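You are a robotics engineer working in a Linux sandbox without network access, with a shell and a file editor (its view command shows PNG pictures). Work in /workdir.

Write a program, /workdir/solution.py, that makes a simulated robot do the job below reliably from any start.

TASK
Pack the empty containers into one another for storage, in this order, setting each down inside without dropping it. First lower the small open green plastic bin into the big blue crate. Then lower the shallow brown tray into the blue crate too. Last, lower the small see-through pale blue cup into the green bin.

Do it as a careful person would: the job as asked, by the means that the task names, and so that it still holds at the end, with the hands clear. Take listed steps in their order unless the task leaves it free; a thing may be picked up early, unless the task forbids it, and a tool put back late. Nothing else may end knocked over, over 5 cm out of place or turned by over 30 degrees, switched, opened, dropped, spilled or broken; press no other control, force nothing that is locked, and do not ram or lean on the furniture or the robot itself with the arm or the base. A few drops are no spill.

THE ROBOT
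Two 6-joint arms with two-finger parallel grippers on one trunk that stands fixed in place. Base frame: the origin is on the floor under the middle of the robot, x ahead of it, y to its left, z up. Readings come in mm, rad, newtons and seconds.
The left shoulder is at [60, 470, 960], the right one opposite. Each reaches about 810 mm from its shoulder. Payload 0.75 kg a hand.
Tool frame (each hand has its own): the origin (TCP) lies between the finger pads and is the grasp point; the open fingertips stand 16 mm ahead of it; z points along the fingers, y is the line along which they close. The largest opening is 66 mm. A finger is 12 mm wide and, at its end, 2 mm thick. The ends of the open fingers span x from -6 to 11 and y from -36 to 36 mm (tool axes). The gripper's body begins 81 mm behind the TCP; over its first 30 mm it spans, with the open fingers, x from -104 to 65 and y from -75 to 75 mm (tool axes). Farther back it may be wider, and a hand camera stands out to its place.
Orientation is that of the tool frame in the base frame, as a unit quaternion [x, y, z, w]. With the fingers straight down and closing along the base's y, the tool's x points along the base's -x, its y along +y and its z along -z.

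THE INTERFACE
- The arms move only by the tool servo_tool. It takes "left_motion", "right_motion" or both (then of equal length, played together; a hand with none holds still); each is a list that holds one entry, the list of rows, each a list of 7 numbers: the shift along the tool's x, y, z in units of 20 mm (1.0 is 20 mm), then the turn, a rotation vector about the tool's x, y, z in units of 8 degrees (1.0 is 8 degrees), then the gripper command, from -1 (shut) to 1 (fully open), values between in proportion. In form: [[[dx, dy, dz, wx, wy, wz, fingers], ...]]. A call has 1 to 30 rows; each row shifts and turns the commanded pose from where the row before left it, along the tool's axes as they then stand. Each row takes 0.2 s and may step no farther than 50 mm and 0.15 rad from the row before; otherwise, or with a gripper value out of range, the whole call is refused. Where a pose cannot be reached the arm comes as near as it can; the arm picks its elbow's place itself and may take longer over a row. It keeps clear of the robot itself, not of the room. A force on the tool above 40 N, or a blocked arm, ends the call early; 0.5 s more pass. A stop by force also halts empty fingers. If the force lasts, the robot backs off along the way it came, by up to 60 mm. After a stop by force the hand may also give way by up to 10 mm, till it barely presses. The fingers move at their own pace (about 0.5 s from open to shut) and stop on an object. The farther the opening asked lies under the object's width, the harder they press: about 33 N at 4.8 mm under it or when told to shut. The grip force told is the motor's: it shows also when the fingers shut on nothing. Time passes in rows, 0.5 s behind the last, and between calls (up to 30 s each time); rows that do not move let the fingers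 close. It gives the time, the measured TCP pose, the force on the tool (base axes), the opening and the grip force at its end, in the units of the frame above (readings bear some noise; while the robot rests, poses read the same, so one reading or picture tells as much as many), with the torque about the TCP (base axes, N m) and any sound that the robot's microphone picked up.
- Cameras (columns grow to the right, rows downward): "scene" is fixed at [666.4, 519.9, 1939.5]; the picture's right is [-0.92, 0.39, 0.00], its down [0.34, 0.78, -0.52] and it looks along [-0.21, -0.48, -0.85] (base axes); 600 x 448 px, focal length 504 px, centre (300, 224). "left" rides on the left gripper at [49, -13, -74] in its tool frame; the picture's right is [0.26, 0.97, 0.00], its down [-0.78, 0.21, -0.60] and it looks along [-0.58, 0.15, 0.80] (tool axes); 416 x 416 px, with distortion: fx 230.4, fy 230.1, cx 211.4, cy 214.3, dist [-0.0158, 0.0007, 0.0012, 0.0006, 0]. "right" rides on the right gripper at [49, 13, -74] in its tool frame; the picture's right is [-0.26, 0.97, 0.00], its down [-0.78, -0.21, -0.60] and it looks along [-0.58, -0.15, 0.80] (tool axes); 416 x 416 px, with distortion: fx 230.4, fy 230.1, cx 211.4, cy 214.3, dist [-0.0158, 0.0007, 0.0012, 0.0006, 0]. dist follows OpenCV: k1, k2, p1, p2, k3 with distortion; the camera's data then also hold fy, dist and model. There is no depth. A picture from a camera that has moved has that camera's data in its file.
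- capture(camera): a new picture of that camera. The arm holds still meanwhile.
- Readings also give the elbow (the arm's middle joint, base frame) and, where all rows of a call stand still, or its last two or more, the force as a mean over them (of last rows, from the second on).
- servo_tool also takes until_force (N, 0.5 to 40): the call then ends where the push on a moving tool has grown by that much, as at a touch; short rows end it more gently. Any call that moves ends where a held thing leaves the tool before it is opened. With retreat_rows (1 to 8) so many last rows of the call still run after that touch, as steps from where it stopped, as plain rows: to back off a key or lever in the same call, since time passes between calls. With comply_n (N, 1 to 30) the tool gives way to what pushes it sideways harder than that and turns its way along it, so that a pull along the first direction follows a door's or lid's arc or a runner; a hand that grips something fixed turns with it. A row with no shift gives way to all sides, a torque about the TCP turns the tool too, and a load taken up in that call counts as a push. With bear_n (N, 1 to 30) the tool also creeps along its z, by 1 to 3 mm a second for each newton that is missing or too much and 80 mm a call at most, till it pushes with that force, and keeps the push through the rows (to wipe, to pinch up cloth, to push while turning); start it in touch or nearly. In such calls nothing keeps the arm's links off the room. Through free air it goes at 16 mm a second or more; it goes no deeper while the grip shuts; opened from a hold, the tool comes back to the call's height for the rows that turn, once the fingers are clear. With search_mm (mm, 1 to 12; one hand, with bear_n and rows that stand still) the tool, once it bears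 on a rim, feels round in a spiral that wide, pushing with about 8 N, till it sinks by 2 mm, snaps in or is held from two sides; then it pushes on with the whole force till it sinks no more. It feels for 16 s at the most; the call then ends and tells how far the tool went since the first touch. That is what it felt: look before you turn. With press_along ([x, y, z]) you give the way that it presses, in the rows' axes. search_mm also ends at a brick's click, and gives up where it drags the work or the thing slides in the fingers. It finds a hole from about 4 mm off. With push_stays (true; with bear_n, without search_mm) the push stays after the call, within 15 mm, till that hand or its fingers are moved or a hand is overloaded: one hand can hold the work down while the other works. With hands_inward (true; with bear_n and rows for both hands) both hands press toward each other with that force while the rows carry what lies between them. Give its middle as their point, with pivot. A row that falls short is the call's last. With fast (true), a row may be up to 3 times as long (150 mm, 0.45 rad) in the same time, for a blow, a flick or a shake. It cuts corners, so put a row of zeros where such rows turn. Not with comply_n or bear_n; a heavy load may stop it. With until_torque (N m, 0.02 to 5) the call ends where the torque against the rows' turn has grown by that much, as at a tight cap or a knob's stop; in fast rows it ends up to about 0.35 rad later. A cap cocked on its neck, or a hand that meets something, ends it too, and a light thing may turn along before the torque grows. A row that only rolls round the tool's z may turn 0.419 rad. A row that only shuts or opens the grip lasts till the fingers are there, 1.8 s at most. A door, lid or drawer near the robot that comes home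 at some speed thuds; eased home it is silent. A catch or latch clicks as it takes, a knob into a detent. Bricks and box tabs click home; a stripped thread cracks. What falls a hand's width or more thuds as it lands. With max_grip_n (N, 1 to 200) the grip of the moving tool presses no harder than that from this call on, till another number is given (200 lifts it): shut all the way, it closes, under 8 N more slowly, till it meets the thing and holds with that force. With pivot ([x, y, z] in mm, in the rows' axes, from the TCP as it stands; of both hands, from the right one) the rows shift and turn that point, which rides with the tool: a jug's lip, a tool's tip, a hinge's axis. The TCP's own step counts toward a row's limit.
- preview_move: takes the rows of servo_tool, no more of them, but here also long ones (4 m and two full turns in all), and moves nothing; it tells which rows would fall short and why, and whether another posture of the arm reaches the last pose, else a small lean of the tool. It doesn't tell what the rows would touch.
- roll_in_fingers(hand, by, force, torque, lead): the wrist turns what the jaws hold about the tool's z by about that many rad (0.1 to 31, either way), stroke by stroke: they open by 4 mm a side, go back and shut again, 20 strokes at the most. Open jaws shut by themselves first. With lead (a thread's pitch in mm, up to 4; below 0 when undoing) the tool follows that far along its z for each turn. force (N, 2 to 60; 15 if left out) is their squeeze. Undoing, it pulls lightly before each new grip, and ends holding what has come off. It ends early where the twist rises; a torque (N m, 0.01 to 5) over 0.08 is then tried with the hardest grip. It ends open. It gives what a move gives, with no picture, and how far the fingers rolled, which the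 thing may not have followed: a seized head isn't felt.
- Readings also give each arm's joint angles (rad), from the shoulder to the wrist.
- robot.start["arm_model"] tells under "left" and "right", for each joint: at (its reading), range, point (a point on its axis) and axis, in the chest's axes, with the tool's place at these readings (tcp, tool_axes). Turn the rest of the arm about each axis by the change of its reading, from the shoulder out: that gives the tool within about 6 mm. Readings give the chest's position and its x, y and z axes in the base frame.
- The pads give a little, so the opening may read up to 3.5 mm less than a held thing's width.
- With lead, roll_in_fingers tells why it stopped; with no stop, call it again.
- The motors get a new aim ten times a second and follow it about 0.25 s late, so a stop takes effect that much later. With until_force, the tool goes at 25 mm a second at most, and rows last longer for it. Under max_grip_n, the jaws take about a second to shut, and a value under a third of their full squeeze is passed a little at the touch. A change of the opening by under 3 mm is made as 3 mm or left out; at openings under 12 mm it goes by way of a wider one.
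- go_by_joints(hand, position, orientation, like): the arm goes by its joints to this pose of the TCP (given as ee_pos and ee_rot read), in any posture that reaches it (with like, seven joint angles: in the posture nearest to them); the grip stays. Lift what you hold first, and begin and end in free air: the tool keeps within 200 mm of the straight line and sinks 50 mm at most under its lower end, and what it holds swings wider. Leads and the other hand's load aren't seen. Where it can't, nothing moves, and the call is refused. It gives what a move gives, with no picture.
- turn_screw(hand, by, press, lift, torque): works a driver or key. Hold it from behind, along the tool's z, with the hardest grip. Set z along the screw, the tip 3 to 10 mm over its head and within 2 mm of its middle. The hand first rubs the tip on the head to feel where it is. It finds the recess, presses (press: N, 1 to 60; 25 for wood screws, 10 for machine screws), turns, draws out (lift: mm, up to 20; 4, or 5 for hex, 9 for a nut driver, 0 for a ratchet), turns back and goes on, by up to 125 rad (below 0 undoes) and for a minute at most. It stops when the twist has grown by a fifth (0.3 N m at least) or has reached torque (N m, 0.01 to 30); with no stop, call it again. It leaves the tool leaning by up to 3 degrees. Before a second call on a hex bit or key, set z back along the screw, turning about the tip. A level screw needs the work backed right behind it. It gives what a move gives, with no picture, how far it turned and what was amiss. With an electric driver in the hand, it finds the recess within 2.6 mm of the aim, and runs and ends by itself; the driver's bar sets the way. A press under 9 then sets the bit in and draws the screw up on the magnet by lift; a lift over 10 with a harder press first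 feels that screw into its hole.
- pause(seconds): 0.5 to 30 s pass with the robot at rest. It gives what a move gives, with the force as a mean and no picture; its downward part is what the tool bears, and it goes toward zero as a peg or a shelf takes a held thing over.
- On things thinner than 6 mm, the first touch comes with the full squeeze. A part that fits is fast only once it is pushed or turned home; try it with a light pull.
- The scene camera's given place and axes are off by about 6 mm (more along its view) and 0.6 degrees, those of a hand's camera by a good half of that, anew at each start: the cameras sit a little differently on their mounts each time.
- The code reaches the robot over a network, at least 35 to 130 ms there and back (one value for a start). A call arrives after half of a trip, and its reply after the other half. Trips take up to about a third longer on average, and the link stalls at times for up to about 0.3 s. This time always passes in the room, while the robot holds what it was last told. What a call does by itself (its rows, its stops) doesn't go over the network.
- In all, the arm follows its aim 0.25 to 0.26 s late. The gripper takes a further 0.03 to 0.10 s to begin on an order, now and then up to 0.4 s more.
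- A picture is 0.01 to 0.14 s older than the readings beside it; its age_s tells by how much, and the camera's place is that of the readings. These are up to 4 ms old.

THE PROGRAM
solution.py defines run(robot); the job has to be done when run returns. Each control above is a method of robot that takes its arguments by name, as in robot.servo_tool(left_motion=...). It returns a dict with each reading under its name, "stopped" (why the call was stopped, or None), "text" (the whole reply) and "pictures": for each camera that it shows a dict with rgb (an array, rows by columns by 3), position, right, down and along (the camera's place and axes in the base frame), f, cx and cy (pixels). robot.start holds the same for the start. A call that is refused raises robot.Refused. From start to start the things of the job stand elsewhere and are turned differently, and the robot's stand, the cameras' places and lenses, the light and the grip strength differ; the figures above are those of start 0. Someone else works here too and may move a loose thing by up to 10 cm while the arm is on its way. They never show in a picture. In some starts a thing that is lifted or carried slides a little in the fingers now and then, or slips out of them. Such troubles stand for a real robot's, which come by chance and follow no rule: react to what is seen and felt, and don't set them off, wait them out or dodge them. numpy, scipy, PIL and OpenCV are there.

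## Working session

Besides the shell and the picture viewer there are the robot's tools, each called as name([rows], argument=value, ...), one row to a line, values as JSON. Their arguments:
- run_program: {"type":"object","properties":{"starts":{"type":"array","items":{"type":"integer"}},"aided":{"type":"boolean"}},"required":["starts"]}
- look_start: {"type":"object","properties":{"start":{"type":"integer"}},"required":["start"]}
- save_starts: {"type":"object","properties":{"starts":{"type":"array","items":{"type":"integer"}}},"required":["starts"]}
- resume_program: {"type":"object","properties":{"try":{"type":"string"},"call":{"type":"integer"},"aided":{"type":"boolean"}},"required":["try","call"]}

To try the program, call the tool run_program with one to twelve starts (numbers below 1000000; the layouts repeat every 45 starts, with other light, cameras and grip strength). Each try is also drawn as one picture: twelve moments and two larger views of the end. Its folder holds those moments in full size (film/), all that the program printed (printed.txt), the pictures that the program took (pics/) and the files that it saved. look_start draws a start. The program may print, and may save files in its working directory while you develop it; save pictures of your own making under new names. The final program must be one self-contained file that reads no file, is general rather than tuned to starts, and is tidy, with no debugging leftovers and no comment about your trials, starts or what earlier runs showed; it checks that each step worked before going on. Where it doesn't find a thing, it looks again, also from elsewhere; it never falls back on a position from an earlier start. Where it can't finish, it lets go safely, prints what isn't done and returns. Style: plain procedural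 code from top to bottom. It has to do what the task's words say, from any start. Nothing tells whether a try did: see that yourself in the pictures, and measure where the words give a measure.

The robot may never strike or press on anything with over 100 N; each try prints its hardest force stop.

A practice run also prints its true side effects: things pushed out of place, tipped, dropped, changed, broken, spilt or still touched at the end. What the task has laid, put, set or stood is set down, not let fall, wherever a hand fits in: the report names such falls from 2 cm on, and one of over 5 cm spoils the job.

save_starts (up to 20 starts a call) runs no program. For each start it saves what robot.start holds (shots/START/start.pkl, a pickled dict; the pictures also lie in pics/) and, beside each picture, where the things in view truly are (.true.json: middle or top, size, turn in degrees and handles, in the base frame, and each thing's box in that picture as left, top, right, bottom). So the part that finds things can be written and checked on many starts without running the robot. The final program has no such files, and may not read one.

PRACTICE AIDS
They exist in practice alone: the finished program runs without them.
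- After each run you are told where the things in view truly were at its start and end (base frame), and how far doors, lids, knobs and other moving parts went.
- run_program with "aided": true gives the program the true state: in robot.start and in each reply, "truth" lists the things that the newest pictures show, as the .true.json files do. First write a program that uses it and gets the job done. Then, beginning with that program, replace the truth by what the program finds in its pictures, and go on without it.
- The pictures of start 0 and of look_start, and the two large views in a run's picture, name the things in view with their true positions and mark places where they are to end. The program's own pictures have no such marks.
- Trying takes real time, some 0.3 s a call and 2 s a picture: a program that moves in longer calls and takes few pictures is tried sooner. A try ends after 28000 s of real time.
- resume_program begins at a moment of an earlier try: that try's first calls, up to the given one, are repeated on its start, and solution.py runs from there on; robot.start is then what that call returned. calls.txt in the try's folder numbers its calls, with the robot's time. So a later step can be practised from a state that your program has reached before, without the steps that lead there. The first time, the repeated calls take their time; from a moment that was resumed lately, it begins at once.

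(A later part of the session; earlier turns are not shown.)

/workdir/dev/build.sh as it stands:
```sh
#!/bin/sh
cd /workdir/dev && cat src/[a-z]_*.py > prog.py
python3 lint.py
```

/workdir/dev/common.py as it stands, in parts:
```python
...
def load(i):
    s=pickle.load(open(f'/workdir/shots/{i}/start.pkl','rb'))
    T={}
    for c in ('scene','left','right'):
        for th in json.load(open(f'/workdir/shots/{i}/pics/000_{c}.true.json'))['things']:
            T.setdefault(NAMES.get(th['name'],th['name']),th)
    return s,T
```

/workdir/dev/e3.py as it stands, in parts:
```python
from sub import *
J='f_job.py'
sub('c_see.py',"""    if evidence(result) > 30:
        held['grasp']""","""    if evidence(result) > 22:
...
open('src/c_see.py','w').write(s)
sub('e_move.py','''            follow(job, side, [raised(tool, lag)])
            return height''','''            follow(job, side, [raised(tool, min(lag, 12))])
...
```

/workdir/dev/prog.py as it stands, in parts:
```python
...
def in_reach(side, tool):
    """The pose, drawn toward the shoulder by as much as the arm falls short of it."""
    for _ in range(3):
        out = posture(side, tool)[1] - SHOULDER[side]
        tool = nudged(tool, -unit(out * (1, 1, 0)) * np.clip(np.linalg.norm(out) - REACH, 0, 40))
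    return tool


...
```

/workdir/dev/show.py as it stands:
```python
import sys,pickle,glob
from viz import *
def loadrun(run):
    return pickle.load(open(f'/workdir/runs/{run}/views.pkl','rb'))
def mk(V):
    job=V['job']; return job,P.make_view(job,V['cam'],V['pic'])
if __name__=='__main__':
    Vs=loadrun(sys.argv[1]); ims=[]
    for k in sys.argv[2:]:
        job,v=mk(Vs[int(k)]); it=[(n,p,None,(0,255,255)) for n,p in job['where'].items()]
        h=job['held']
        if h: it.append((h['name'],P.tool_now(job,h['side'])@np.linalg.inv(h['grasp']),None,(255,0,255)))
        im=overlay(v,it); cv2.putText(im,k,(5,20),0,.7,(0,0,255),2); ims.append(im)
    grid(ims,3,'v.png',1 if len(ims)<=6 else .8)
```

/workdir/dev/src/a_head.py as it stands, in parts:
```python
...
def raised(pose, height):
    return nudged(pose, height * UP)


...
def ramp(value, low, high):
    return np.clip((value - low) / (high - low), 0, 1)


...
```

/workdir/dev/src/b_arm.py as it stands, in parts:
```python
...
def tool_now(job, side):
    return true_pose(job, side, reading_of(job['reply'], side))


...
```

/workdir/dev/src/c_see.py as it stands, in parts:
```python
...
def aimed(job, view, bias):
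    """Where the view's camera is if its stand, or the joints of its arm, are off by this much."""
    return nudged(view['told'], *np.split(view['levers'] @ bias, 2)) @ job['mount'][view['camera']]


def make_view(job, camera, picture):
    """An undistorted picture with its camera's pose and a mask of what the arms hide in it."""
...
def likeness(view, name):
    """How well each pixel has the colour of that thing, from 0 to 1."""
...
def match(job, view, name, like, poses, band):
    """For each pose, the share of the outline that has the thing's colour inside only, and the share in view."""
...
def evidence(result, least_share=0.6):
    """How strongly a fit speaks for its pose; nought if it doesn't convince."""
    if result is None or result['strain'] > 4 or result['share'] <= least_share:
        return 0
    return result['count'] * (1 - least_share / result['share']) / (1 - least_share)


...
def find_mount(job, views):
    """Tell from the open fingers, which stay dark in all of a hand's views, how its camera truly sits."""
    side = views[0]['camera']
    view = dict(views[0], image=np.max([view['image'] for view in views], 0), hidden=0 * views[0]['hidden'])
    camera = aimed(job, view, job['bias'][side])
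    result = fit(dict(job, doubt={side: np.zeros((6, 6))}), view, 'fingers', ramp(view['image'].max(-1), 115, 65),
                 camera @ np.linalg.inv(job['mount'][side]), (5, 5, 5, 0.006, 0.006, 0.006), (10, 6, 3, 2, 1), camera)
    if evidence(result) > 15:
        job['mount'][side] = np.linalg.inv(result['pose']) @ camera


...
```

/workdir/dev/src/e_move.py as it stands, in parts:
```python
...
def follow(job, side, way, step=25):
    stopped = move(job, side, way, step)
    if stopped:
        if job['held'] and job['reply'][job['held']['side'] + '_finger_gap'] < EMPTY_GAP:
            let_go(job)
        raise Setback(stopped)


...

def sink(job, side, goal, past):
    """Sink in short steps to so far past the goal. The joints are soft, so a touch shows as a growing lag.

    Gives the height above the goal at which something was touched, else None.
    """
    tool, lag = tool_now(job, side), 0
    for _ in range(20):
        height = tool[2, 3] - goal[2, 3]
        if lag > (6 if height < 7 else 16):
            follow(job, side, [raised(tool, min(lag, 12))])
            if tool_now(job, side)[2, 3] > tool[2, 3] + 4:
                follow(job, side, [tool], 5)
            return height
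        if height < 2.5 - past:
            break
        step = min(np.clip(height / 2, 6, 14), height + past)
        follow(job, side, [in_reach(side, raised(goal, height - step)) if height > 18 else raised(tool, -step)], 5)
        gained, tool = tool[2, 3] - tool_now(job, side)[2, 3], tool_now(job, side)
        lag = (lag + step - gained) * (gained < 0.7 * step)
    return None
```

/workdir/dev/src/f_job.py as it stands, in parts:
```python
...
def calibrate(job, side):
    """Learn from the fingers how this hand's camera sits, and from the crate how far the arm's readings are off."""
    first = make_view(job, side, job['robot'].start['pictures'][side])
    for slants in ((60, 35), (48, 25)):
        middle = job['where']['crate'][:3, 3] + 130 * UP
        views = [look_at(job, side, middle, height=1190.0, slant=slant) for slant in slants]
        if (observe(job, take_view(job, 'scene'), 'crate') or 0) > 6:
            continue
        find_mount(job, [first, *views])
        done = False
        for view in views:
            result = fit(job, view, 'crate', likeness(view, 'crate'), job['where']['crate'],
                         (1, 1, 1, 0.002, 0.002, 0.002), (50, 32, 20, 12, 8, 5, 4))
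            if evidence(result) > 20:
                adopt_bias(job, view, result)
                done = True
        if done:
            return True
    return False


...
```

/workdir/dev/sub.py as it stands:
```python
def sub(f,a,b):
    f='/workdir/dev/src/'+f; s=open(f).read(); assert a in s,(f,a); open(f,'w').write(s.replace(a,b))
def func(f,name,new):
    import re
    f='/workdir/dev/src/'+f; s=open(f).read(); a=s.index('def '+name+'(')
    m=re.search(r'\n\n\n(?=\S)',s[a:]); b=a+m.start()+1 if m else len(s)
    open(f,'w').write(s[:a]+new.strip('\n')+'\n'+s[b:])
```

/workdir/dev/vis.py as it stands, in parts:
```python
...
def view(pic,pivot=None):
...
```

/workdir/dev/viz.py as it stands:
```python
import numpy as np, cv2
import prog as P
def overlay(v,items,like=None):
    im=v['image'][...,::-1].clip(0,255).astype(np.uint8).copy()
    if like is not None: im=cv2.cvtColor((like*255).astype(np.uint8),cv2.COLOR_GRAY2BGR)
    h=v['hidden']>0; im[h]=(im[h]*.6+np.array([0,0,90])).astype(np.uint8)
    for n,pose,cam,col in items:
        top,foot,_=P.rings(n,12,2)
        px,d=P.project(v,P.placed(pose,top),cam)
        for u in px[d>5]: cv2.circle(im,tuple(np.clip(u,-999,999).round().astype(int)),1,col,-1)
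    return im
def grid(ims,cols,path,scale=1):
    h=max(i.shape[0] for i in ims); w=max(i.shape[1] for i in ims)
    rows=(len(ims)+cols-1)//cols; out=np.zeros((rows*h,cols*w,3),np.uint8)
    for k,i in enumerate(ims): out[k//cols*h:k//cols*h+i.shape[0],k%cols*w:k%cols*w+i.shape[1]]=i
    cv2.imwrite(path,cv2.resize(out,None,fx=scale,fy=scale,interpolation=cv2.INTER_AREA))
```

run_program(starts=[3,4,14,18,23,26,30,10], aided=true)

```text
start 3: the program ran to its end; ended at 188 s after 122 calls; force stops 0; side effects: none; picture: runs/012_start3/film.png
truly, at the start (base frame, mm): capsule box middle [381.0, -437.0, 935.0], turned -133.0 degrees; can box middle [495.0, -56.0, 994.0], turned -5.0 degrees; finds tray middle [481.0, 274.0, 921.0], turned 94.0 degrees; dosing cup middle [573.0, -345.0, 939.0], turned 13.0 degrees; freshener button middle [618.0, -722.0, 1079.0], slid to -0.0 (shut 0.0, open 4.0); scouring sponge middle [628.0, 249.0, 987.0]; tap spout middle [731.0, 436.0, 1105.0], turned to -37.0 degrees (shut -37.0, open 20.0); air freshener middle [618.0, -722.0, 989.0], turned -125.0 degrees
truly, at the end (base frame, mm): capsule box middle [569.0, -113.0, 943.0], turned -92.0 degrees; can box middle [495.0, -56.0, 994.0], turned -5.0 degrees; finds tray middle [406.0, -72.0, 925.0], turned 82.0 degrees; dosing cup middle [577.0, -101.0, 951.0], turned 48.0 degrees; freshener button middle [618.0, -722.0, 1079.0], slid to -0.0 (shut 0.0, open 4.0); scouring sponge middle [628.0, 249.0, 987.0]; air freshener middle [618.0, -722.0, 989.0], turned -125.0 degrees; tap spout middle [731.0, 436.0, 1105.0], turned to -37.0 degrees (shut -37.0, open 20.0)
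truly, parts that move: freshener button slides from 0 (shut) to 4 (open) mm: -0 at the start, -0 to -0 on the way, -0 at the end; tap spout turns from -37 (shut) to 20 (open) degrees: -37 at the start, -37 to -37 on the way, -37 at the end; second filling valve turns from 0 (shut) to 90 (open) degrees: -0 at the start, -0 to -0 on the way, -0 at the end; cold tap turns from 0 (shut) to 90 (open) degrees: 0 at the start, 0 to 0 on the way, 0 at the end; hot tap turns from 0 (shut) to 90 (open) degrees: -0 at the start, -0 to -0 on the way, -0 at the end; boiler spur switch turns from -10 (shut) to 10 (open) degrees: 10 at the start, 10 to 10 on the way, 10 at the end
calls 122 real 189

start 4: the program ran to its end; ended at 181 s after 123 calls; force stops 0; side effects: none; picture: runs/012_start4/film.png
truly, at the start (base frame, mm): capsule box middle [402.0, -314.0, 935.0], turned -92.0 degrees; can box middle [562.0, 87.0, 994.0], turned 1.0 degrees; finds tray middle [515.0, 415.0, 921.0], turned 89.0 degrees; dosing cup middle [663.0, -176.0, 939.0], turned -157.0 degrees; freshener button middle [668.0, -572.0, 1079.0], slid to -0.0 (shut 0.0, open 4.0); air freshener middle [668.0, -572.0, 989.0], turned -125.0 degrees; scouring sponge middle [678.0, 399.0, 987.0]; sponge middle [675.0, 390.0, 928.0]; dish cloth middle [691.0, 399.0, 953.0], its own corners [[690.0, 447.0, 946.0], [684.0, 441.0, 947.0], [619.0, 426.0, 941.0], [635.0, 431.0, 950.0]], 38% lying open
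truly, at the end (base frame, mm): capsule box middle [546.0, 13.0, 943.0], turned -2.0 degrees; can box middle [562.0, 87.0, 994.0], turned 1.0 degrees; finds tray middle [491.0, 167.0, 925.0], turned -178.0 degrees; dosing cup middle [536.0, 1.0, 951.0], turned -156.0 degrees; freshener button middle [668.0, -572.0, 1079.0], slid to -0.0 (shut 0.0, open 4.0); air freshener middle [668.0, -572.0, 989.0], turned -125.0 degrees; scouring sponge middle [678.0, 399.0, 987.0]
truly, parts that move: freshener button slides from 0 (shut) to 4 (open) mm: -0 at the start, -0 to -0 on the way, -0 at the end; tap spout turns from -37 (shut) to 20 (open) degrees: -37 at the start, -37 to -37 on the way, -37 at the end; cold tap turns from 0 (shut) to 90 (open) degrees: 0 at the start, 0 to 0 on the way, 0 at the end; hot tap turns from 0 (shut) to 90 (open) degrees: -0 at the start, -0 to -0 on the way, -0 at the end; boiler spur switch turns from -10 (shut) to 10 (open) degrees: 10 at the start, 10 to 10 on the way, 10 at the end; room light switch turns from -10 (shut) to 10 (open) degrees: 10 at the start, 10 to 10 on the way, 10 at the end
calls 123 real 193

start 14: the program ran to its end; ended at 184 s after 128 calls; force stops 0; side effects: none; picture: runs/012_start14/film.png
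truly, at the start (base frame, mm): capsule box middle [421.0, -323.0, 935.0], turned 64.0 degrees; can box middle [538.0, 84.0, 994.0], turned 4.0 degrees; finds tray middle [497.0, 439.0, 921.0], turned 168.0 degrees; dosing cup middle [639.0, -209.0, 939.0], turned 95.0 degrees; room light switch middle [295.0, -640.0, 1174.0], turned to 10.0 degrees (shut -10.0, open 10.0); freshener button middle [668.0, -572.0, 1079.0], slid to -0.0 (shut 0.0, open 4.0); scouring sponge middle [678.0, 399.0, 987.0]; air freshener middle [668.0, -572.0, 989.0], turned -125.0 degrees; sponge middle [675.0, 390.0, 928.0]; dish cloth middle [691.0, 399.0, 953.0], its own corners [[690.0, 447.0, 946.0], [684.0, 441.0, 947.0], [619.0, 426.0, 941.0], [635.0, 431.0, 950.0]], 38% lying open
truly, at the end (base frame, mm): capsule box middle [534.0, 22.0, 943.0], turned 177.0 degrees; can box middle [538.0, 84.0, 994.0], turned 4.0 degrees; finds tray middle [591.0, 176.0, 925.0], turned -176.0 degrees; dosing cup middle [535.0, 10.0, 951.0], turned 80.0 degrees; freshener button middle [668.0, -572.0, 1079.0], slid to -0.0 (shut 0.0, open 4.0); air freshener middle [668.0, -572.0, 989.0], turned -125.0 degrees; scouring sponge middle [678.0, 399.0, 987.0]
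truly, parts that move: room light switch turns from -10 (shut) to 10 (open) degrees: 10 at the start, 10 to 10 on the way, 10 at the end; freshener button slides from 0 (shut) to 4 (open) mm: -0 at the start, -0 to -0 on the way, -0 at the end; tap spout turns from -37 (shut) to 20 (open) degrees: -37 at the start, -37 to -37 on the way, -37 at the end; cold tap turns from 0 (shut) to 90 (open) degrees: 0 at the start, 0 to 0 on the way, 0 at the end; hot tap turns from 0 (shut) to 90 (open) degrees: -0 at the start, -0 to -0 on the way, -0 at the end; boiler spur switch turns from -10 (shut) to 10 (open) degrees: 10 at the start, 10 to 10 on the way, 10 at the end
Setback in pack: it is not where it was
calls 128 real 199

start 18: the program ran to its end; ended at 179 s after 119 calls; force stops 0; side effects: none; picture: runs/012_start18/film.png
truly, at the start (base frame, mm): capsule box middle [423.0, -273.0, 935.0], turned 140.0 degrees; can box middle [566.0, 83.0, 994.0], turned -177.0 degrees; finds tray middle [530.0, 355.0, 921.0], turned 150.0 degrees; dosing cup middle [656.0, -295.0, 939.0], turned -32.0 degrees; freshener button middle [668.0, -572.0, 1079.0], slid to -0.0 (shut 0.0, open 4.0); air freshener middle [668.0, -572.0, 989.0], turned -125.0 degrees; scouring sponge middle [678.0, 399.0, 987.0]; sponge middle [675.0, 390.0, 928.0]; dish cloth middle [691.0, 399.0, 953.0], its own corners [[690.0, 447.0, 946.0], [684.0, 441.0, 947.0], [619.0, 426.0, 941.0], [635.0, 431.0, 950.0]], 38% lying open
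truly, at the end (base frame, mm): capsule box middle [559.0, 25.0, 943.0], turned 174.0 degrees; can box middle [566.0, 83.0, 994.0], turned -177.0 degrees; finds tray middle [620.0, 170.0, 925.0], turned -179.0 degrees; dosing cup middle [555.0, 9.0, 951.0], turned -17.0 degrees; freshener button middle [668.0, -572.0, 1079.0], slid to -0.0 (shut 0.0, open 4.0); air freshener middle [668.0, -572.0, 989.0], turned -125.0 degrees; scouring sponge middle [678.0, 399.0, 987.0]
truly, parts that move: freshener button slides from 0 (shut) to 4 (open) mm: -0 at the start, -0 to -0 on the way, -0 at the end; tap spout turns from -37 (shut) to 20 (open) degrees: -37 at the start, -37 to -37 on the way, -37 at the end; cold tap turns from 0 (shut) to 90 (open) degrees: 0 at the start, 0 to 0 on the way, 0 at the end; boiler spur switch turns from -10 (shut) to 10 (open) degrees: 10 at the start, 10 to 10 on the way, 10 at the end
calls 119 real 181

start 23: the program ran to its end; ended at 174 s after 121 calls; force stops 0; side effects: none; picture: runs/012_start23/film.png
truly, at the start (base frame, mm): capsule box middle [411.0, -661.0, 935.0], turned 83.0 degrees; can box middle [550.0, -257.0, 994.0], turned -179.0 degrees; finds tray middle [498.0, 60.0, 921.0], turned -81.0 degrees; dosing cup middle [586.0, -582.0, 939.0], turned -38.0 degrees
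truly, at the end (base frame, mm): capsule box middle [464.0, -231.0, 943.0], turned -89.0 degrees; can box middle [550.0, -257.0, 994.0], turned -179.0 degrees; finds tray middle [641.0, -255.0, 925.0], turned -90.0 degrees; dosing cup middle [462.0, -218.0, 951.0], turned 49.0 degrees
truly, parts that move: tap spout turns from -37 (shut) to 20 (open) degrees: -37 at the start, -37 to -37 on the way, -37 at the end; cold tap turns from 0 (shut) to 90 (open) degrees: 0 at the start, 0 to 0 on the way, 0 at the end; hot tap turns from 0 (shut) to 90 (open) degrees: -0 at the start, -0 to -0 on the way, -0 at the end; freshener button slides from 0 (shut) to 4 (open) mm: -0 at the start, -0 to -0 on the way, -0 at the end; boiler spur switch turns from -10 (shut) to 10 (open) degrees: 10 at the start, 10 to 10 on the way, 10 at the end; room light switch turns from -10 (shut) to 10 (open) degrees: 10 at the start, 10 to 10 on the way, 10 at the end
calls 121 real 186

start 26: the program ran to its end; ended at 210 s after 145 calls; force stops 1, the hardest at 41 N; side effects: none; picture: runs/012_start26/film.png
truly, at the start (base frame, mm): capsule box middle [386.0, -290.0, 935.0], turned 0.0 degrees; can box middle [470.0, 87.0, 994.0], turned -90.0 degrees; finds tray middle [395.0, 385.0, 921.0], turned 161.0 degrees; dosing cup middle [559.0, -205.0, 939.0], turned -68.0 degrees; freshener button middle [568.0, -572.0, 1079.0], slid to -0.0 (shut 0.0, open 4.0); scouring sponge middle [578.0, 399.0, 987.0]; air freshener middle [568.0, -572.0, 989.0], turned -125.0 degrees; dish cloth middle [591.0, 399.0, 953.0], its own corners [[590.0, 447.0, 946.0], [584.0, 441.0, 947.0], [519.0, 426.0, 941.0], [535.0, 431.0, 950.0]], 38% lying open; sponge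 middle [575.0, 390.0, 928.0]; tap spout middle [681.0, 586.0, 1105.0], turned to -37.0 degrees (shut -37.0, open 20.0); liner pack middle [705.0, -505.0, 1099.0]; caddy lid middle [715.0, -500.0, 1080.0], turned -122.0 degrees
truly, at the end (base frame, mm): capsule box middle [497.0, 14.0, 943.0], turned -6.0 degrees; can box middle [470.0, 87.0, 994.0], turned -90.0 degrees; finds tray middle [429.0, 182.0, 925.0], turned -1.0 degrees; dosing cup middle [513.0, 5.0, 951.0], turned -86.0 degrees; freshener button middle [568.0, -572.0, 1079.0], slid to -0.0 (shut 0.0, open 4.0); air freshener middle [568.0, -572.0, 989.0], turned -125.0 degrees; scouring sponge middle [578.0, 399.0, 987.0]; dish cloth middle [591.0, 399.0, 953.0], its own corners [[590.0, 447.0, 946.0], [584.0, 441.0, 947.0], [519.0, 426.0, 941.0], [535.0, 431.0, 950.0]], 38% lying open; sponge middle [575.0, 390.0, 928.0]; tap spout middle [681.0, 586.0, 1105.0], turned to -37.0 degrees (shut -37.0, open 20.0); liner pack middle [705.0, -505.0, 1099.0]; caddy lid middle [715.0, -500.0, 1080.0], turned -122.0 degrees; pine oil bottle middle [632.0, 303.0, 959.0], turned -100.0 degrees
truly, parts that move: freshener button slides from 0 (shut) to 4 (open) mm: -0 at the start, -0 to -0 on the way, -0 at the end; tap spout turns from -37 (shut) to 20 (open) degrees: -37 at the start, -37 to -37 on the way, -37 at the end; cold tap turns from 0 (shut) to 90 (open) degrees: 0 at the start, 0 to 0 on the way, 0 at the end; hot tap turns from 0 (shut) to 90 (open) degrees: -0 at the start, -0 to -0 on the way, -0 at the end
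Setback in pack: stopped in row 2 (left hand): the force on the tool passed its limit at 41 N (the readings are from after the sto
calls 145 real 209

start 30: the program ran to its end; ended at 174 s after 124 calls; force stops 0; side effects: none; picture: runs/012_start30/film.png
truly, at the start (base frame, mm): capsule box middle [361.0, -212.0, 935.0], turned 3.0 degrees; can box middle [476.0, 84.0, 994.0], turned 4.0 degrees; finds tray middle [425.0, 410.0, 921.0], turned -91.0 degrees; dosing cup middle [535.0, -223.0, 939.0], turned -150.0 degrees; freshener button middle [568.0, -572.0, 1079.0], slid to -0.0 (shut 0.0, open 4.0); scouring sponge middle [578.0, 399.0, 987.0]; air freshener middle [568.0, -572.0, 989.0], turned -125.0 degrees; dish cloth middle [591.0, 399.0, 953.0], its own corners [[590.0, 447.0, 946.0], [584.0, 441.0, 947.0], [519.0, 426.0, 941.0], [535.0, 431.0, 950.0]], 38% lying open; sponge middle [575.0, 390.0, 928.0]; tap spout middle [681.0, 586.0, 1105.0], turned to -37.0 degrees (shut -37.0, open 20.0); lid middle [632.0, 303.0, 997.0], turned -100.0 degrees; liner pack middle [705.0, -505.0, 1099.0]; caddy lid middle [715.0, -500.0, 1080.0], turned -122.0 degrees; pine oil bottle middle [632.0, 303.0, 959.0], turned -100.0 degrees
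truly, at the end (base frame, mm): capsule box middle [490.0, 22.0, 943.0], turned 3.0 degrees; can box middle [477.0, 84.0, 994.0], turned 4.0 degrees; finds tray middle [398.0, 163.0, 925.0], turned -176.0 degrees; dosing cup middle [521.0, 23.0, 951.0], turned -142.0 degrees; freshener button middle [568.0, -572.0, 1079.0], slid to -0.0 (shut 0.0, open 4.0); air freshener middle [568.0, -572.0, 989.0], turned -125.0 degrees; scouring sponge middle [578.0, 399.0, 987.0]; dish cloth middle [591.0, 399.0, 953.0], its own corners [[590.0, 447.0, 946.0], [584.0, 441.0, 947.0], [519.0, 426.0, 941.0], [535.0, 431.0, 950.0]], 38% lying open; sponge middle [575.0, 390.0, 928.0]; tap spout middle [681.0, 586.0, 1105.0], turned to -37.0 degrees (shut -37.0, open 20.0); liner pack middle [705.0, -505.0, 1099.0]; caddy lid middle [715.0, -500.0, 1080.0], turned -122.0 degrees; pine oil bottle middle [632.0, 303.0, 959.0], turned -100.0 degrees
truly, parts that move: freshener button slides from 0 (shut) to 4 (open) mm: -0 at the start, -0 to -0 on the way, -0 at the end; tap spout turns from -37 (shut) to 20 (open) degrees: -37 at the start, -37 to -37 on the way, -37 at the end; cold tap turns from 0 (shut) to 90 (open) degrees: 0 at the start, 0 to 0 on the way, 0 at the end; hot tap turns from 0 (shut) to 90 (open) degrees: -0 at the start, -0 to -0 on the way, -0 at the end
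Setback in pack: the bin is not where it was
calls 124 real 183

start 10: the program ran to its end; ended at 193 s after 126 calls; force stops 0; side effects: none; picture: runs/012_start10/film.png
truly, at the start (base frame, mm): capsule box middle [388.0, -415.0, 935.0], turned -21.0 degrees; can box middle [443.0, 9.0, 994.0], turned 83.0 degrees; finds tray middle [393.0, 327.0, 921.0], turned 28.0 degrees; dosing cup middle [558.0, -370.0, 939.0], turned -43.0 degrees; freshener button middle [568.0, -672.0, 1079.0], slid to -0.0 (shut 0.0, open 4.0); scouring sponge middle [578.0, 299.0, 987.0]; air freshener middle [568.0, -672.0, 989.0], turned -125.0 degrees; tap spout middle [681.0, 486.0, 1105.0], turned to -37.0 degrees (shut -37.0, open 20.0); dish cloth middle [591.0, 299.0, 953.0], its own corners [[590.0, 347.0, 946.0], [584.0, 341.0, 947.0], [519.0, 326.0, 941.0], [535.0, 331.0, 950.0]], 38% lying open; sponge middle [575.0, 290.0, 928.0]; liner pack middle [705.0, -605.0, 1099.0]; caddy lid middle [715.0, -600.0, 1080.0], turned -122.0 degrees
truly, at the end (base frame, mm): capsule box middle [471.0, -77.0, 943.0], turned -8.0 degrees; can box middle [443.0, 9.0, 994.0], turned 83.0 degrees; finds tray middle [497.0, 79.0, 925.0], turned 174.0 degrees; dosing cup middle [486.0, -86.0, 951.0], turned -58.0 degrees; freshener button middle [568.0, -672.0, 1079.0], slid to -0.0 (shut 0.0, open 4.0); scouring sponge middle [578.0, 299.0, 987.0]; air freshener middle [568.0, -672.0, 989.0], turned -125.0 degrees; tap spout middle [681.0, 486.0, 1105.0], turned to -37.0 degrees (shut -37.0, open 20.0); dish cloth middle [591.0, 299.0, 953.0], its own corners [[590.0, 347.0, 946.0], [584.0, 341.0, 947.0], [519.0, 326.0, 941.0], [535.0, 331.0,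 950.0]], 38% lying open; sponge middle [575.0, 290.0, 928.0]; liner pack middle [705.0, -605.0, 1099.0]; caddy lid middle [715.0, -600.0, 1080.0], turned -122.0 degrees
truly, parts that move: freshener button slides from 0 (shut) to 4 (open) mm: -0 at the start, -0 to -0 on the way, -0 at the end; tap spout turns from -37 (shut) to 20 (open) degrees: -37 at the start, -37 to -37 on the way, -37 at the end; cold tap turns from 0 (shut) to 90 (open) degrees: 0 at the start, 0 to 0 on the way, 0 at the end; hot tap turns from 0 (shut) to 90 (open) degrees: -0 at the start, -0 to -0 on the way, -0 at the end; room light switch turns from -10 (shut) to 10 (open) degrees: 10 at the start, 10 to 10 on the way, 10 at the end; boiler spur switch turns from -10 (shut) to 10 (open) degrees: 10 at the start, 10 to 10 on the way, 10 at the end
calls 126 real 200
```

```bash
cd /workdir/dev; python3 sm.py 012; f(){ grep -n -B$3 -A$4 -m1 "$2" ../runs/$1/dev.txt | sed -E 's/ rot \[[^]]*\]//; s/ +/ /g' | cut -c1-150; echo; }; f 012_start26 "passed its limit" 10 8; f 012_start30 "SAY" 5 6
```

```text
start3 
  bin r c2 t15 34/37: 37/1 32/1 g2.2 H(-2,4,7 11/11) T7 
  tray l c8 t12 26/35: 38/.84 35/.90 T-0 g1.9 H(-2,1,0 18/17) >(0,0,3 20) T0 
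  cup r c7 t20 26/23: 66/.96 52/.88 g2.9 H(4,9,2 13/21) T1
start4 
  bin r c61 t30 6/17: 44/1 26/1 g2.3 H(3,-5,8 43/42) >(-2,-2,1 42) T1 
  tray l c14 t21 19/22: 47/.90 34/.85 T0 g2.0 H(-8,-2,3 7/6) >(-2,2,2 6) T0 
  cup r c23 t34 14/27: 60/.96 53/.94 g6.6 H(2,-4,1 14/16) >(1,-1,0 18) T-3
start10 NOCAL 
  bin r c0 t0 42/36: 45/1 40/1 g2.2 H(2,1,5 12/13) >(-4,0,3 12) T5 
  tray l c6 t0 37/42: 48/.80 45/1 T0 g2.2 H(-6,10,3 7/8) T3 
  cup r c1 t9 34/28: 65/.92 46/.86 g4.6 H(5,3,2 15/19) >(-1,3,2 16) T-0
start14 
  bin r c27 t27 14/27: 35/.97 38/1 g2.2 H(-6,3,4 21/21) >(-0,-2,3 22) T4 
  tray l c6 t0 29/24: 59/1 42/1 T-1 g1.9 H(-7,-1,1 14/13) >(1,0,-1 12) T-4 
  cup r c17 t34 18/23: 56/.97 41/.96 !!pack: it is not where it was 
  cup r c18 t34 18/22: 62/.98 54/.95 g6.5 H(-0,2,-0 15/19) >(2,2,3 18) T-2
start18 
  bin r c34 t30 9/26: 48/1 29/1 g2.3 H(-2,2,3 28/28) >(-3,-2,-0 27) T3 
  tray l c9 t0 24/23: 54/1 37/.84 T-2 g2.0 H(6,-3,3 16/16) >(3,4,4 17) T2 
  cup r c27 t37 13/23: 57/.99 52/.92 g7.6 H(1,-2,-1 12/18) >(1,0,1 16) T-1
start23 NOCAL 
  bin r c0 t0 33/33: 29/1 29/1 g2.1 H(-9,-8,6 5/5) >(1,-6,2 8) T2 
  tray r c58 t24 33/40: 42/.95 41/1 T-0 g2.1 H(-6,-1,2 8/8) >(-1,-0,-1 8) T-2 
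  cup r c1 t9 35/29: 73/.97 53/.94 g4.6 H(-5,0,4 7/8) >(0,4,3 8) T-0
start26 
  bin r c3 t21 31/37: 37/1 33/.97 g2.2 H(-0,-1,3 10/9) T0 
  tray l c0 t0 34/37: 47/1 39/1 !!pack: stopped in row 2 (left hand): the force on the tool passed its limit at 41 N (the reading 
  tray l c0 t0 35/36: 49/1 39/.97 T-1 g1.9 H(-1,-7,9 13/16) >(-4,-5,5 17) T8 
  cup r c7 t28 28/25: 59/.94 59/.92 g3.0 H(5,1,2 16/18) T-1
start30 
  bin r c6 t21 27/31: 31/.94 25/1 g2.1 H(-10,-6,3 16/16) T-0 
  tray l c9 t0 34/28: 44/.94 37/1 T-1 g2.1 H(-3,-4,0 20/21) !!pack: the bin is not where it was 
  tray l c1 t1 35/30: H(-4,-4,-0 23/24) T0 
  cup r c10 t31 25/25: 60/.98 54/.94 g3.1 H(-5,-4,2 12/17) T-0
101- tray n47 s1.00 st0.3 ev47 [381.2 388.2 912.9] est-true [-3.3 -4.4 0.3] yaw 1
102-#63 t87.6 l to [301. 414. 970.] err [-0.4 1.7 5.6] F [ 0. -2. 7.] gap 65.9 
103-#64 view21 left 
104- tray n39 s1.00 st0.3 ev39 [381.1 386.9 912.9] est-true [-3.4 -5.7 0.3] yaw 1
105-#65 t89.0 l to [301. 413. 970.] err [ 0.4 0.7 -0.4] F [0. 1. 6.] gap 32.1 
106-#66 t90.1 l to [301. 413. 955.] err [ 0. -0.8 0.1] F [1. 1. 7.] gap 32.1 
107-#67 t91.3 l to [301. 413. 945.] err [-0.3 -0.3 0.2] F [-0. -1. 6.] gap 32.1 
108-#68 t92.3 l to [301. 413. 939.] err [0.1 1.6 0. ] F [1. 1. 7.] gap 32.1 
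109-#69 t93.2 l to [301. 415. 933.] err [ 0.9 -0.1 1.2] F [ 3. 0. 10.] gap 31.9 
110-#70 t94.2 l to [302. 414. 929.] err [ 2.2 -0.6 5.4] F [ 0. 1. 25.] gap 30.8 
111:#71 t95.5 l to [304. 414. 928.] err [ 2.3 -0.8 5.6] F [-4. 2. 3.] gap 31.6 stopped in row 2 (left hand): the force on the tool passed its limit at
112-SAY Setback in pack: stopped in row 2 (left hand): the force on the tool passed its limit at 41 N (the readings are from after the stop); the comm
113-== pack tray
114-== locate tray
115-#72 t96.8 l to [307. 413. 969.] err [-2. 0.5 -6.4] F [ 2. -1. -9.] gap 65.6 
116-#73 t100.0 l to [ 307. 413. 1120.] err [-3.1 1.6 3.5] F [-4. 2. -8.] gap 65.6 
117-#74 t103.2 l to [ 356. 409. 1140.] err [-0.7 -1.2 3.7] F [-12. 1. -11.] gap 65.6 
118-#75 view22 left 
119- tray n84 s0.98 st0.8 ev81 [389.9 383.3 912.3] est-true [-6.6 -5.3 -0.3] yaw 1

112-== put tray
113-#72 t100.8 l to [ 477. 172. 1158.] err [ 0.9 1.6 -1.7] F [-18. 11. -14.] gap 2.1 
114-#73 view21 scene held exp-true [-3.1 -3.6 0.5] tilt 20/21
115- crate n59 s0.73 st0.3 ev26 [485.2 90.6 911.6] est-true [-1. 0.1 -0.3] yaw 1
116- bin n54 s1.00 st1.0 ev54 [500.7 23.6 917. ] est-true [ 1.6 -4.9 1.1] yaw 1
117:SAY Setback in pack: the bin is not where it was
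118-== pack tray
119-PLAN tray left cost 1 tilt 1 grasp [ 84. -17.5 21.5] goal [412.3 168.3 915.9] clear 35/30
120-== put tray
121-#74 t103.2 l to [ 475. 175. 1164.] err [ 5.1 -4.9 -16.2] F [ 25. -15. 16.] gap 2.1 
122-#75 view22 scene held exp-true [-3.8 -3.6 -0.1] tilt 23/24
123- crate n58 s0.72 st0.3 ev25 [485.2 90.7 911.5] est-true [-1. 0.2 -0.4] yaw 1
```

```bash
cd /workdir/dev; for s in 10 23; do grep -B16 -m1 "calibrated False" ../runs/012_start$s/dev.txt | sed -E 's/ rot \[[^]]*\]//; s/ +/ /g' | cut -c1-130; done; grep -h -E "calibrated|mount" ../runs/012*/dev.txt | tr -s ' ' | paste - - | head -20
```

```text
 cup n47 s1.00 st0.1 ev47 [ 558.8 -377.4 912. ] est-true [-2.7 -0.1 4.5] yaw 46
== calibrate left
#2 t6.4 l to [ 326. 168. 1190.] err [-0.9 2.6 2.3] F [0. 2. 7.] gap 65.9 
#3 view1 left 
#4 t7.7 l to [ 362. 123. 1190.] err [-0.5 -0.5 -6.1] F [ -8. 11. -12.] gap 65.9 
#5 view2 left 
#6 view3 scene 
 crate n60 s0.85 st0.4 ev44 [445.3 2.4 912.5] est-true [-1.1 0.7 1. ] yaw -1
 mount [-0.6 -0.1 -1.8]
#7 t8.9 l to [ 364. 123. 1190.] err [-0.8 -2.2 0.5] F [-11. 10. -13.] gap 65.9 
#8 view4 left 
#9 t9.9 l to [ 364. 123. 1190.] err [-0.2 -1.5 0.5] F [-3. 2. -1.] gap 65.9 
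#10 view5 left 
#11 view6 scene 
 crate n61 s0.87 st0.4 ev48 [445.3 2.5 912.4] est-true [-1.1 0.8 0.9] yaw -1
 mount [-0.5 -0.1 -2. ]
 calibrated False [0. 0. 0. 0. 0. 0.]
 cup n36 s1.00 st0.3 ev36 [ 594.1 -574.1 912. ] est-true [0.7 4. 4.6] yaw 29
== calibrate left
#2 t6.8 l to [ 415. -24. 1190.] err [-0.5 0.9 -6. ] F [-2. 4. 0.] gap 65.9 
#3 view1 left 
#4 t7.7 l to [ 415. -24. 1190.] err [ 0.1 -1.8 -0.4] F [-1. 1. 2.] gap 65.9 
#5 view2 left 
#6 view3 scene 
 crate n55 s0.92 st0.3 ev48 [ 556.5 -251.9 912.5] est-true [-0.9 1.2 1.1] yaw -0
 mount [ 2.1 -0.4 -0.5]
#7 t8.7 l to [ 415. -27. 1190.] err [-0.2 0.3 -0.2] F [-13. 18. -13.] gap 65.9 
#8 view4 left 
#9 t9.6 l to [ 415. -27. 1190.] err [-0.9 -0.3 0.4] F [-14. 19. -14.] gap 65.9 
#10 view5 left 
#11 view6 scene 
 crate n55 s0.92 st0.2 ev48 [ 556.5 -252.1 912.5] est-true [-0.9 1. 1.1] yaw -0
 mount [ 2.2 -0.3 -0.5]
 calibrated False [0. 0. 0. 0. 0. 0.]
 mount [-0.6 -0.1 -1.8]	 mount [-0.5 -0.1 -2. ]
 calibrated False [0. 0. 0. 0. 0. 0.]	 mount [ 0.2 -1.2 -3.7]
 calibrated True [-1. -1. 0.6 0.8 -0.5 -1.6]	 mount [ 0.9 0.9 -0.9]
 calibrated True [ 0.8 -0.2 -0.2 -2.6 0.7 -2. ]	 mount [-0.3 -2.8 -1.5]
 calibrated True [-0.6 -1.4 -0.5 3.9 1. 0.3]	 mount [-1.5 1.5 0. ]
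 calibrated True [ 0.3 -1.2 0.5 -0.6 0.1 1.2]	 mount [-5.4 -0.3 3.4]
 calibrated True [-0.4 -0.2 -0.1 3.3 0.5 2.1]	 mount [ 2.1 -0.4 -0.5]
 mount [ 2.2 -0.3 -0.5]	 calibrated False [0. 0. 0. 0. 0. 0.]
 mount [ 1.3 1. -5.6]	 calibrated True [ 0.7 0.7 0.4 -2.4 -1.4 -0.6]
 mount [-0.6 0.2 -9. ]	 calibrated True [ 1.3 -2.2 0.6 -4.6 1.8 -5.2]
 mount [-2.8 -4.7 2.7]	 calibrated True [-0.2 0.1 0.1 1.7 2.1 -1.3]
 mount [ 0.6 -0.9 -2.3]	 calibrated True [-1.6 -0.2 -0.1 0.7 -1.4 0. ]
 mount [0. 0. 0.]	 calibrated True [-0.1 -1.1 0.7 1.5 1.5 -3.4]
 mount [ 2.5 4.1 -8.5]	 calibrated True [ 0.4 -0.8 0.6 -0.6 -1.7 1.8]
 mount [-0.4 -1.9 -0.6]	 calibrated True [ 1.3 1.3 -0.3 -3.4 -0.8 0.9]
 mount [ 0.5 0.7 -5.1]	 calibrated True [ 0.6 0.7 -0.4 -2.1 -1.8 1.4]
 mount [-2. -2.1 -5.6]	 calibrated True [-1.5 0.1 0. 2. -1.2 -1. ]
```

```bash
cd /workdir/dev; cat > t14.py <<'E'
from show import *
ims=[]
for run,ks in [('012_start10',(1,2)),('012_start23',(1,))]:
    Vs=loadrun(run)
    for k in ks:
        job,v=mk(Vs[k]); like=P.likeness(v,'crate'); c=job['where']['crate']
        r=P.fit(job,v,'crate',like,c,(1,1,1,.002,.002,.002),(50,32,20,12,8,5,4))
        print(r and (r['count'],r['share'],r['strain'],np.degrees(r['bias']).round(1)))
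        it=[('crate',c,None,(0,255,255))]+([('crate',c,P.aimed(job,v,r['bias']),(0,0,255))] if r else [])
        ims+=[overlay(v,it)]
import glob
for d in sorted(glob.glob('/workdir/runs/012*')):
    Vs=loadrun(d.split('/')[-1])
    for k,V in enumerate(Vs[:14]):
        if V['cam']!='scene' and Vs[k+1]['cam']=='scene' and Vs[k-1]['cam']==V['cam'] and np.all(V['job']['mount'][V['cam']]==V['job']['told_mount'][V['cam']]):
            s=pickle.load(open(f"/workdir/shots/{d.split('start')[1]}/start.pkl",'rb')); job,v=mk(V); vs=[P.make_view(job,V['cam'],s['pictures'][V['cam']]),mk(Vs[k-1])[1],v]
            f=P.fit; out=[]
            def g(*a): r=f(*a); out.append(r); return r
            P.fit=g; P.find_mount(job,vs); P.fit=f; r=out[0]; print(d[-7:],V['cam'],r and (r['count'],round(r['share'],2),round(r['strain'],1)),end='; ')
            if P.evidence(r)<=15: ims.append(np.max([w['image'] for w in vs],0)[...,::-1].astype(np.uint8))
grid(ims,4,'v.png')
E
python3 t14.py | sed 's/np.float64//g'
```

```text
((35.0), (0.7291666666666666), (1.613830504100687), array([-0.1,  1.5, -0.1,  4.2, -2.2,  2.4]))
((26.0), (0.6666666666666666), (1.615210884026715), array([ 0.1,  0.8, -0.1,  4.2, -1.5,  2.4]))
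((37.0), (0.7551020408163265), (1.20227635796244), array([ 0.8,  1.1, -0.1,  2.2,  0.2, -3.1]))
start10 left ((48.0), (1.0), (0.4)); start10 right ((42.0), (0.88), (0.7)); start14 left ((48.0), (1.0), (0.2)); start14 right ((48.0), (1.0), (0.6)); start18 left ((48.0), (1.0), (0.3)); start18 right ((45.0), (0.94), (1.1)); start23 left ((48.0), (1.0), (0.4)); start23 right ((48.0), (1.0), (1.1)); start26 left ((48.0), (1.0), (1.8)); start26 right ((47.0), (0.98), (0.9)); _start3 left ((48.0), (1.0), (0.5)); _start3 right ((30.0), (0.62), (0.8)); _start3 right ((40.0), (0.83), (0.7)); start30 left ((48.0), (1.0), (1.7)); start30 right ((48.0), (1.0), (0.4)); _start4 left ((48.0), (1.0), (1.0)); _start4 right ((46.0), (0.96), (1.1)); 
```

View /workdir/dev/v.png

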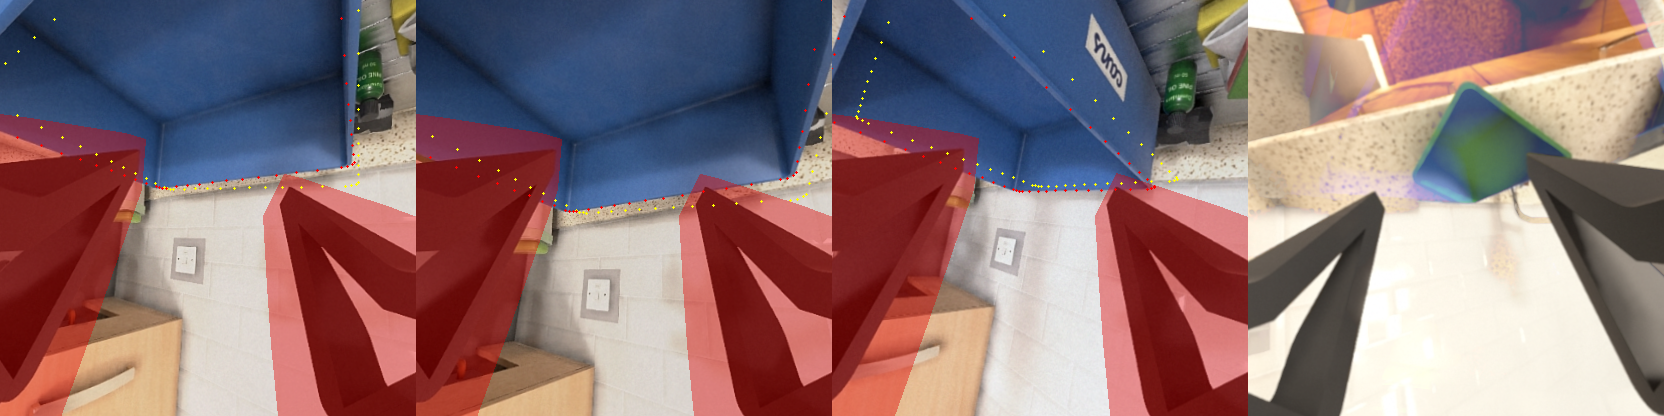

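```bash
cd /workdir/dev; python3 - <<'E'
from sub import *
sub('c_see.py',"ramp(view['image'].max(-1), 115, 65),","-np.log(view['image'].max(-1) + 10),")
sub('f_job.py',"if evidence(result) > 20:","if evidence(result, 0.4) > 16:")
func('e_move.py','sink','''def sink(job, side, goal, past):
    """Sink in short steps to so far past the goal. The joints are soft, so a touch shows as a growing lag and push.

    Gives the height above the goal at which something was touched, else None.
    """
    tool, lag, free = tool_now(job, side), 0, job['reply'][side + '_force'][2]
    for _ in range(20):
        height, push = tool[2, 3] - goal[2, 3], job['reply'][side + '_force'][2] - free
        if lag > (16 if height > 7 else 6) or lag > 4 and push > 14:
            follow(job, side, [raised(tool, min(lag, 12))])
            if tool_now(job, side)[2, 3] > tool[2, 3] + 4:
                follow(job, side, [tool], 5)
            return height
        if height < 2.5 - past:
            break
        if not lag:
            free += push
        step = min(np.clip(height / 2, 6, 14), height + past)
        follow(job, side, [in_reach(side, raised(goal, height - step)) if height > 18 else raised(tool, -step)], 5)
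        gained, tool = tool[2, 3] - tool_now(job, side)[2, 3], tool_now(job, side)
        lag = (lag + step - gained) * (gained < 0.7 * step)
    return None
''')
E
./build.sh; python3 t14.py | sed 's/np.float64//g' | tail -1; echo; cat > t15.py <<'E'
# all sink sequences: (height gain, Fz)
import re,glob,sys
for d in sorted(sum([glob.glob(f'/workdir/runs/{r}_*') for r in sys.argv[1:]],[])):
    rows=[]
    for l in open(d+'/dev.txt'):
        m=re.match(r'#\d+ t\S+ \w to \[(.*?)\] err \[(.*?)\].* F \[(.*?)\]',l)
        if l.startswith('== p'): ctx=l.split()[1][1]+l.split()[2][0]
        if m: rows.append((float(m[1].split()[2]),float(m[2].split()[2]),float(m[3].split()[2])))
        elif 'view' in l: rows=[]
        elif 'touch at' in l and 'None' not in l: print(d.split('start')[1],ctx,' '.join(f'{z+e:.0f}({e:.0f}|{f:.0f})' for z,e,f in rows[1:]),'T',l.split()[-1][:4])
E
python3 t15.py 012
```

```text
start10 left ((48.0), (1.0), (0.4)); start10 right ((35.0), (0.73), (0.6)); start14 left ((48.0), (1.0), (0.2)); start14 right ((42.0), (0.88), (0.6)); start18 left ((48.0), (1.0), (0.3)); start18 right ((42.0), (0.88), (1.1)); start23 left ((48.0), (1.0), (0.4)); start23 right ((48.0), (1.0), (1.1)); start26 left ((48.0), (1.0), (1.8)); start26 right ((41.0), (0.85), (1.0)); _start3 left ((48.0), (1.0), (0.5)); _start3 right ((33.0), (0.69), (0.7)); _start3 right ((48.0), (1.0), (0.7)); start30 left ((45.0), (0.94), (1.7)); start30 right ((48.0), (1.0), (0.4)); _start4 left ((48.0), (1.0), (1.0)); _start4 right ((44.0), (0.92), (1.1)); 
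10 ub 972(0|6) 960(-1|5) 956(2|16) 956(6|20) 957(-7|-1) T 5.72
10 it 965(6|7) 950(-1|6) 942(0|5) 937(-0|5) 934(4|18) 935(6|23) 935(-9|3) T 0.09
10 ut 958(-1|5) 949(1|5) 943(-0|9) 942(5|17) 942(6|21) 942(-10|-1) T 3.25
10 uc 998(-0|1) 978(-7|7) 973(1|13) 973(6|16) 973(6|19) 974(-10|-6) T -0.3
14 ub 968(-1|-8) 957(-2|6) 955(3|13) 955(6|16) 956(-8|-8) T 4.16
14 it 955(2|6) 945(-0|6) 937(-1|6) 933(1|11) 933(6|22) 932(5|29) 933(-10|3) T -1.9
14 ut 963(-2|6) 948(-4|6) 941(-1|3) 937(2|10) 936(5|15) 937(-6|-6) T -4.8
14 uc 997(1|-4) 987(1|-4) 983(3|6) 977(-1|7) 972(2|14) 972(6|15) 972(6|18) 972(-12|-1) T -2.0
18 ub 970(-4|-8) 959(-1|-2) 953(-0|12) 953(6|13) 953(6|16) 954(-10|-6) T 3.60
18 it 956(1|6) 944(-0|7) 938(-0|5) 933(1|10) 933(5|19) 933(6|25) 933(-10|1) T -2.1
18 ut 956(-3|-8) 950(3|2) 944(1|7) 940(2|16) 940(6|19) 939(6|22) 940(-11|-3) T 2.13
18 uc 994(2|-6) 983(0|-7) 973(-4|7) 970(3|13) 970(6|15) 971(-8|-8) T -1.9
23 ub 972(-1|5) 956(-7|12) 956(6|14) 956(6|17) 958(-10|-6) T 2.76
23 it 958(8|-2) 944(-2|-6) 935(-3|6) 933(4|13) 934(6|15) 935(-9|-6) T -0.4
23 ut 963(0|6) 947(-5|5) 943(2|5) 939(2|4) 938(5|16) 939(-9|-3) T -2.4
23 uc 992(-0|6) 982(0|7) 976(0|6) 971(1|11) 972(6|19) 971(6|23) 971(-11|-0) T -0.8
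26 ub 973(-1|6) 960(-3|6) 953(-0|10) 953(6|16) 953(6|18) 954(-10|-6) T 0.68
26 it 955(1|6) 945(-0|7) 938(0|6) 934(1|12) 933(5|28) 932(5|38) 933(-10|6) T -1.8
26 ut 959(-2|0) 946(-2|14) 947(6|16) 946(6|20) 946(6|24) 946(-12|-0) T 8.30
26 uc 997(-2|4) 977(-7|7) 971(-0|13) 971(6|14) 971(6|17) 973(-10|-8) T -1.2
3 ub 972(-7|6) 960(-2|11) 959(6|14) 959(6|17) 959(6|20) 960(-11|-3) T 7.34
3 it 955(2|7) 945(1|7) 940(1|7) 934(0|8) 934(6|16) 933(6|22) 934(-11|2) T -0.4
3 ut 957(-2|-9) 938(-9|10) 937(5|13) 937(6|15) 941(-6|-8) 943(6|6) T 0.09
3 uc 990(-1|5) 972(-9|10) 972(6|14) 972(6|16) 975(-9|-8) T 1.22
30 ub 972(-3|-4) 956(-6|6) 951(2|12) 951(6|15) 957(-3|-8) 952(1|-6) T -0.0
30 it 954(1|6) 945(1|6) 939(1|6) 933(0|11) 932(6|21) 933(6|32) 933(-11|4) T -1.1
30 ut 958(-2|2) 948(1|6) 942(-1|6) 938(2|12) 938(6|17) 938(-8|-3) T 0.22
30 uc 995(3|1) 985(1|7) 974(-4|6) 971(3|8) 971(6|16) 971(-9|-7) T -0.6
4 ub 975(1|-1) 962(-2|-7) 956(0|7) 955(5|14) 955(6|17) 956(-10|-5) T 1.98
4 it 955(1|7) 944(-0|6) 938(-0|7) 934(2|15) 934(6|20) 935(-8|5) T 0.49
4 ut 955(-5|5) 950(3|6) 945(2|6) 940(1|6) 940(5|16) 940(6|19) 940(-11|-1) T 0.79
4 uc 993(-1|3) 984(1|7) 977(-1|7) 969(-1|10) 970(6|14) 969(6|17) 970(-11|-7) T -3.1
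```

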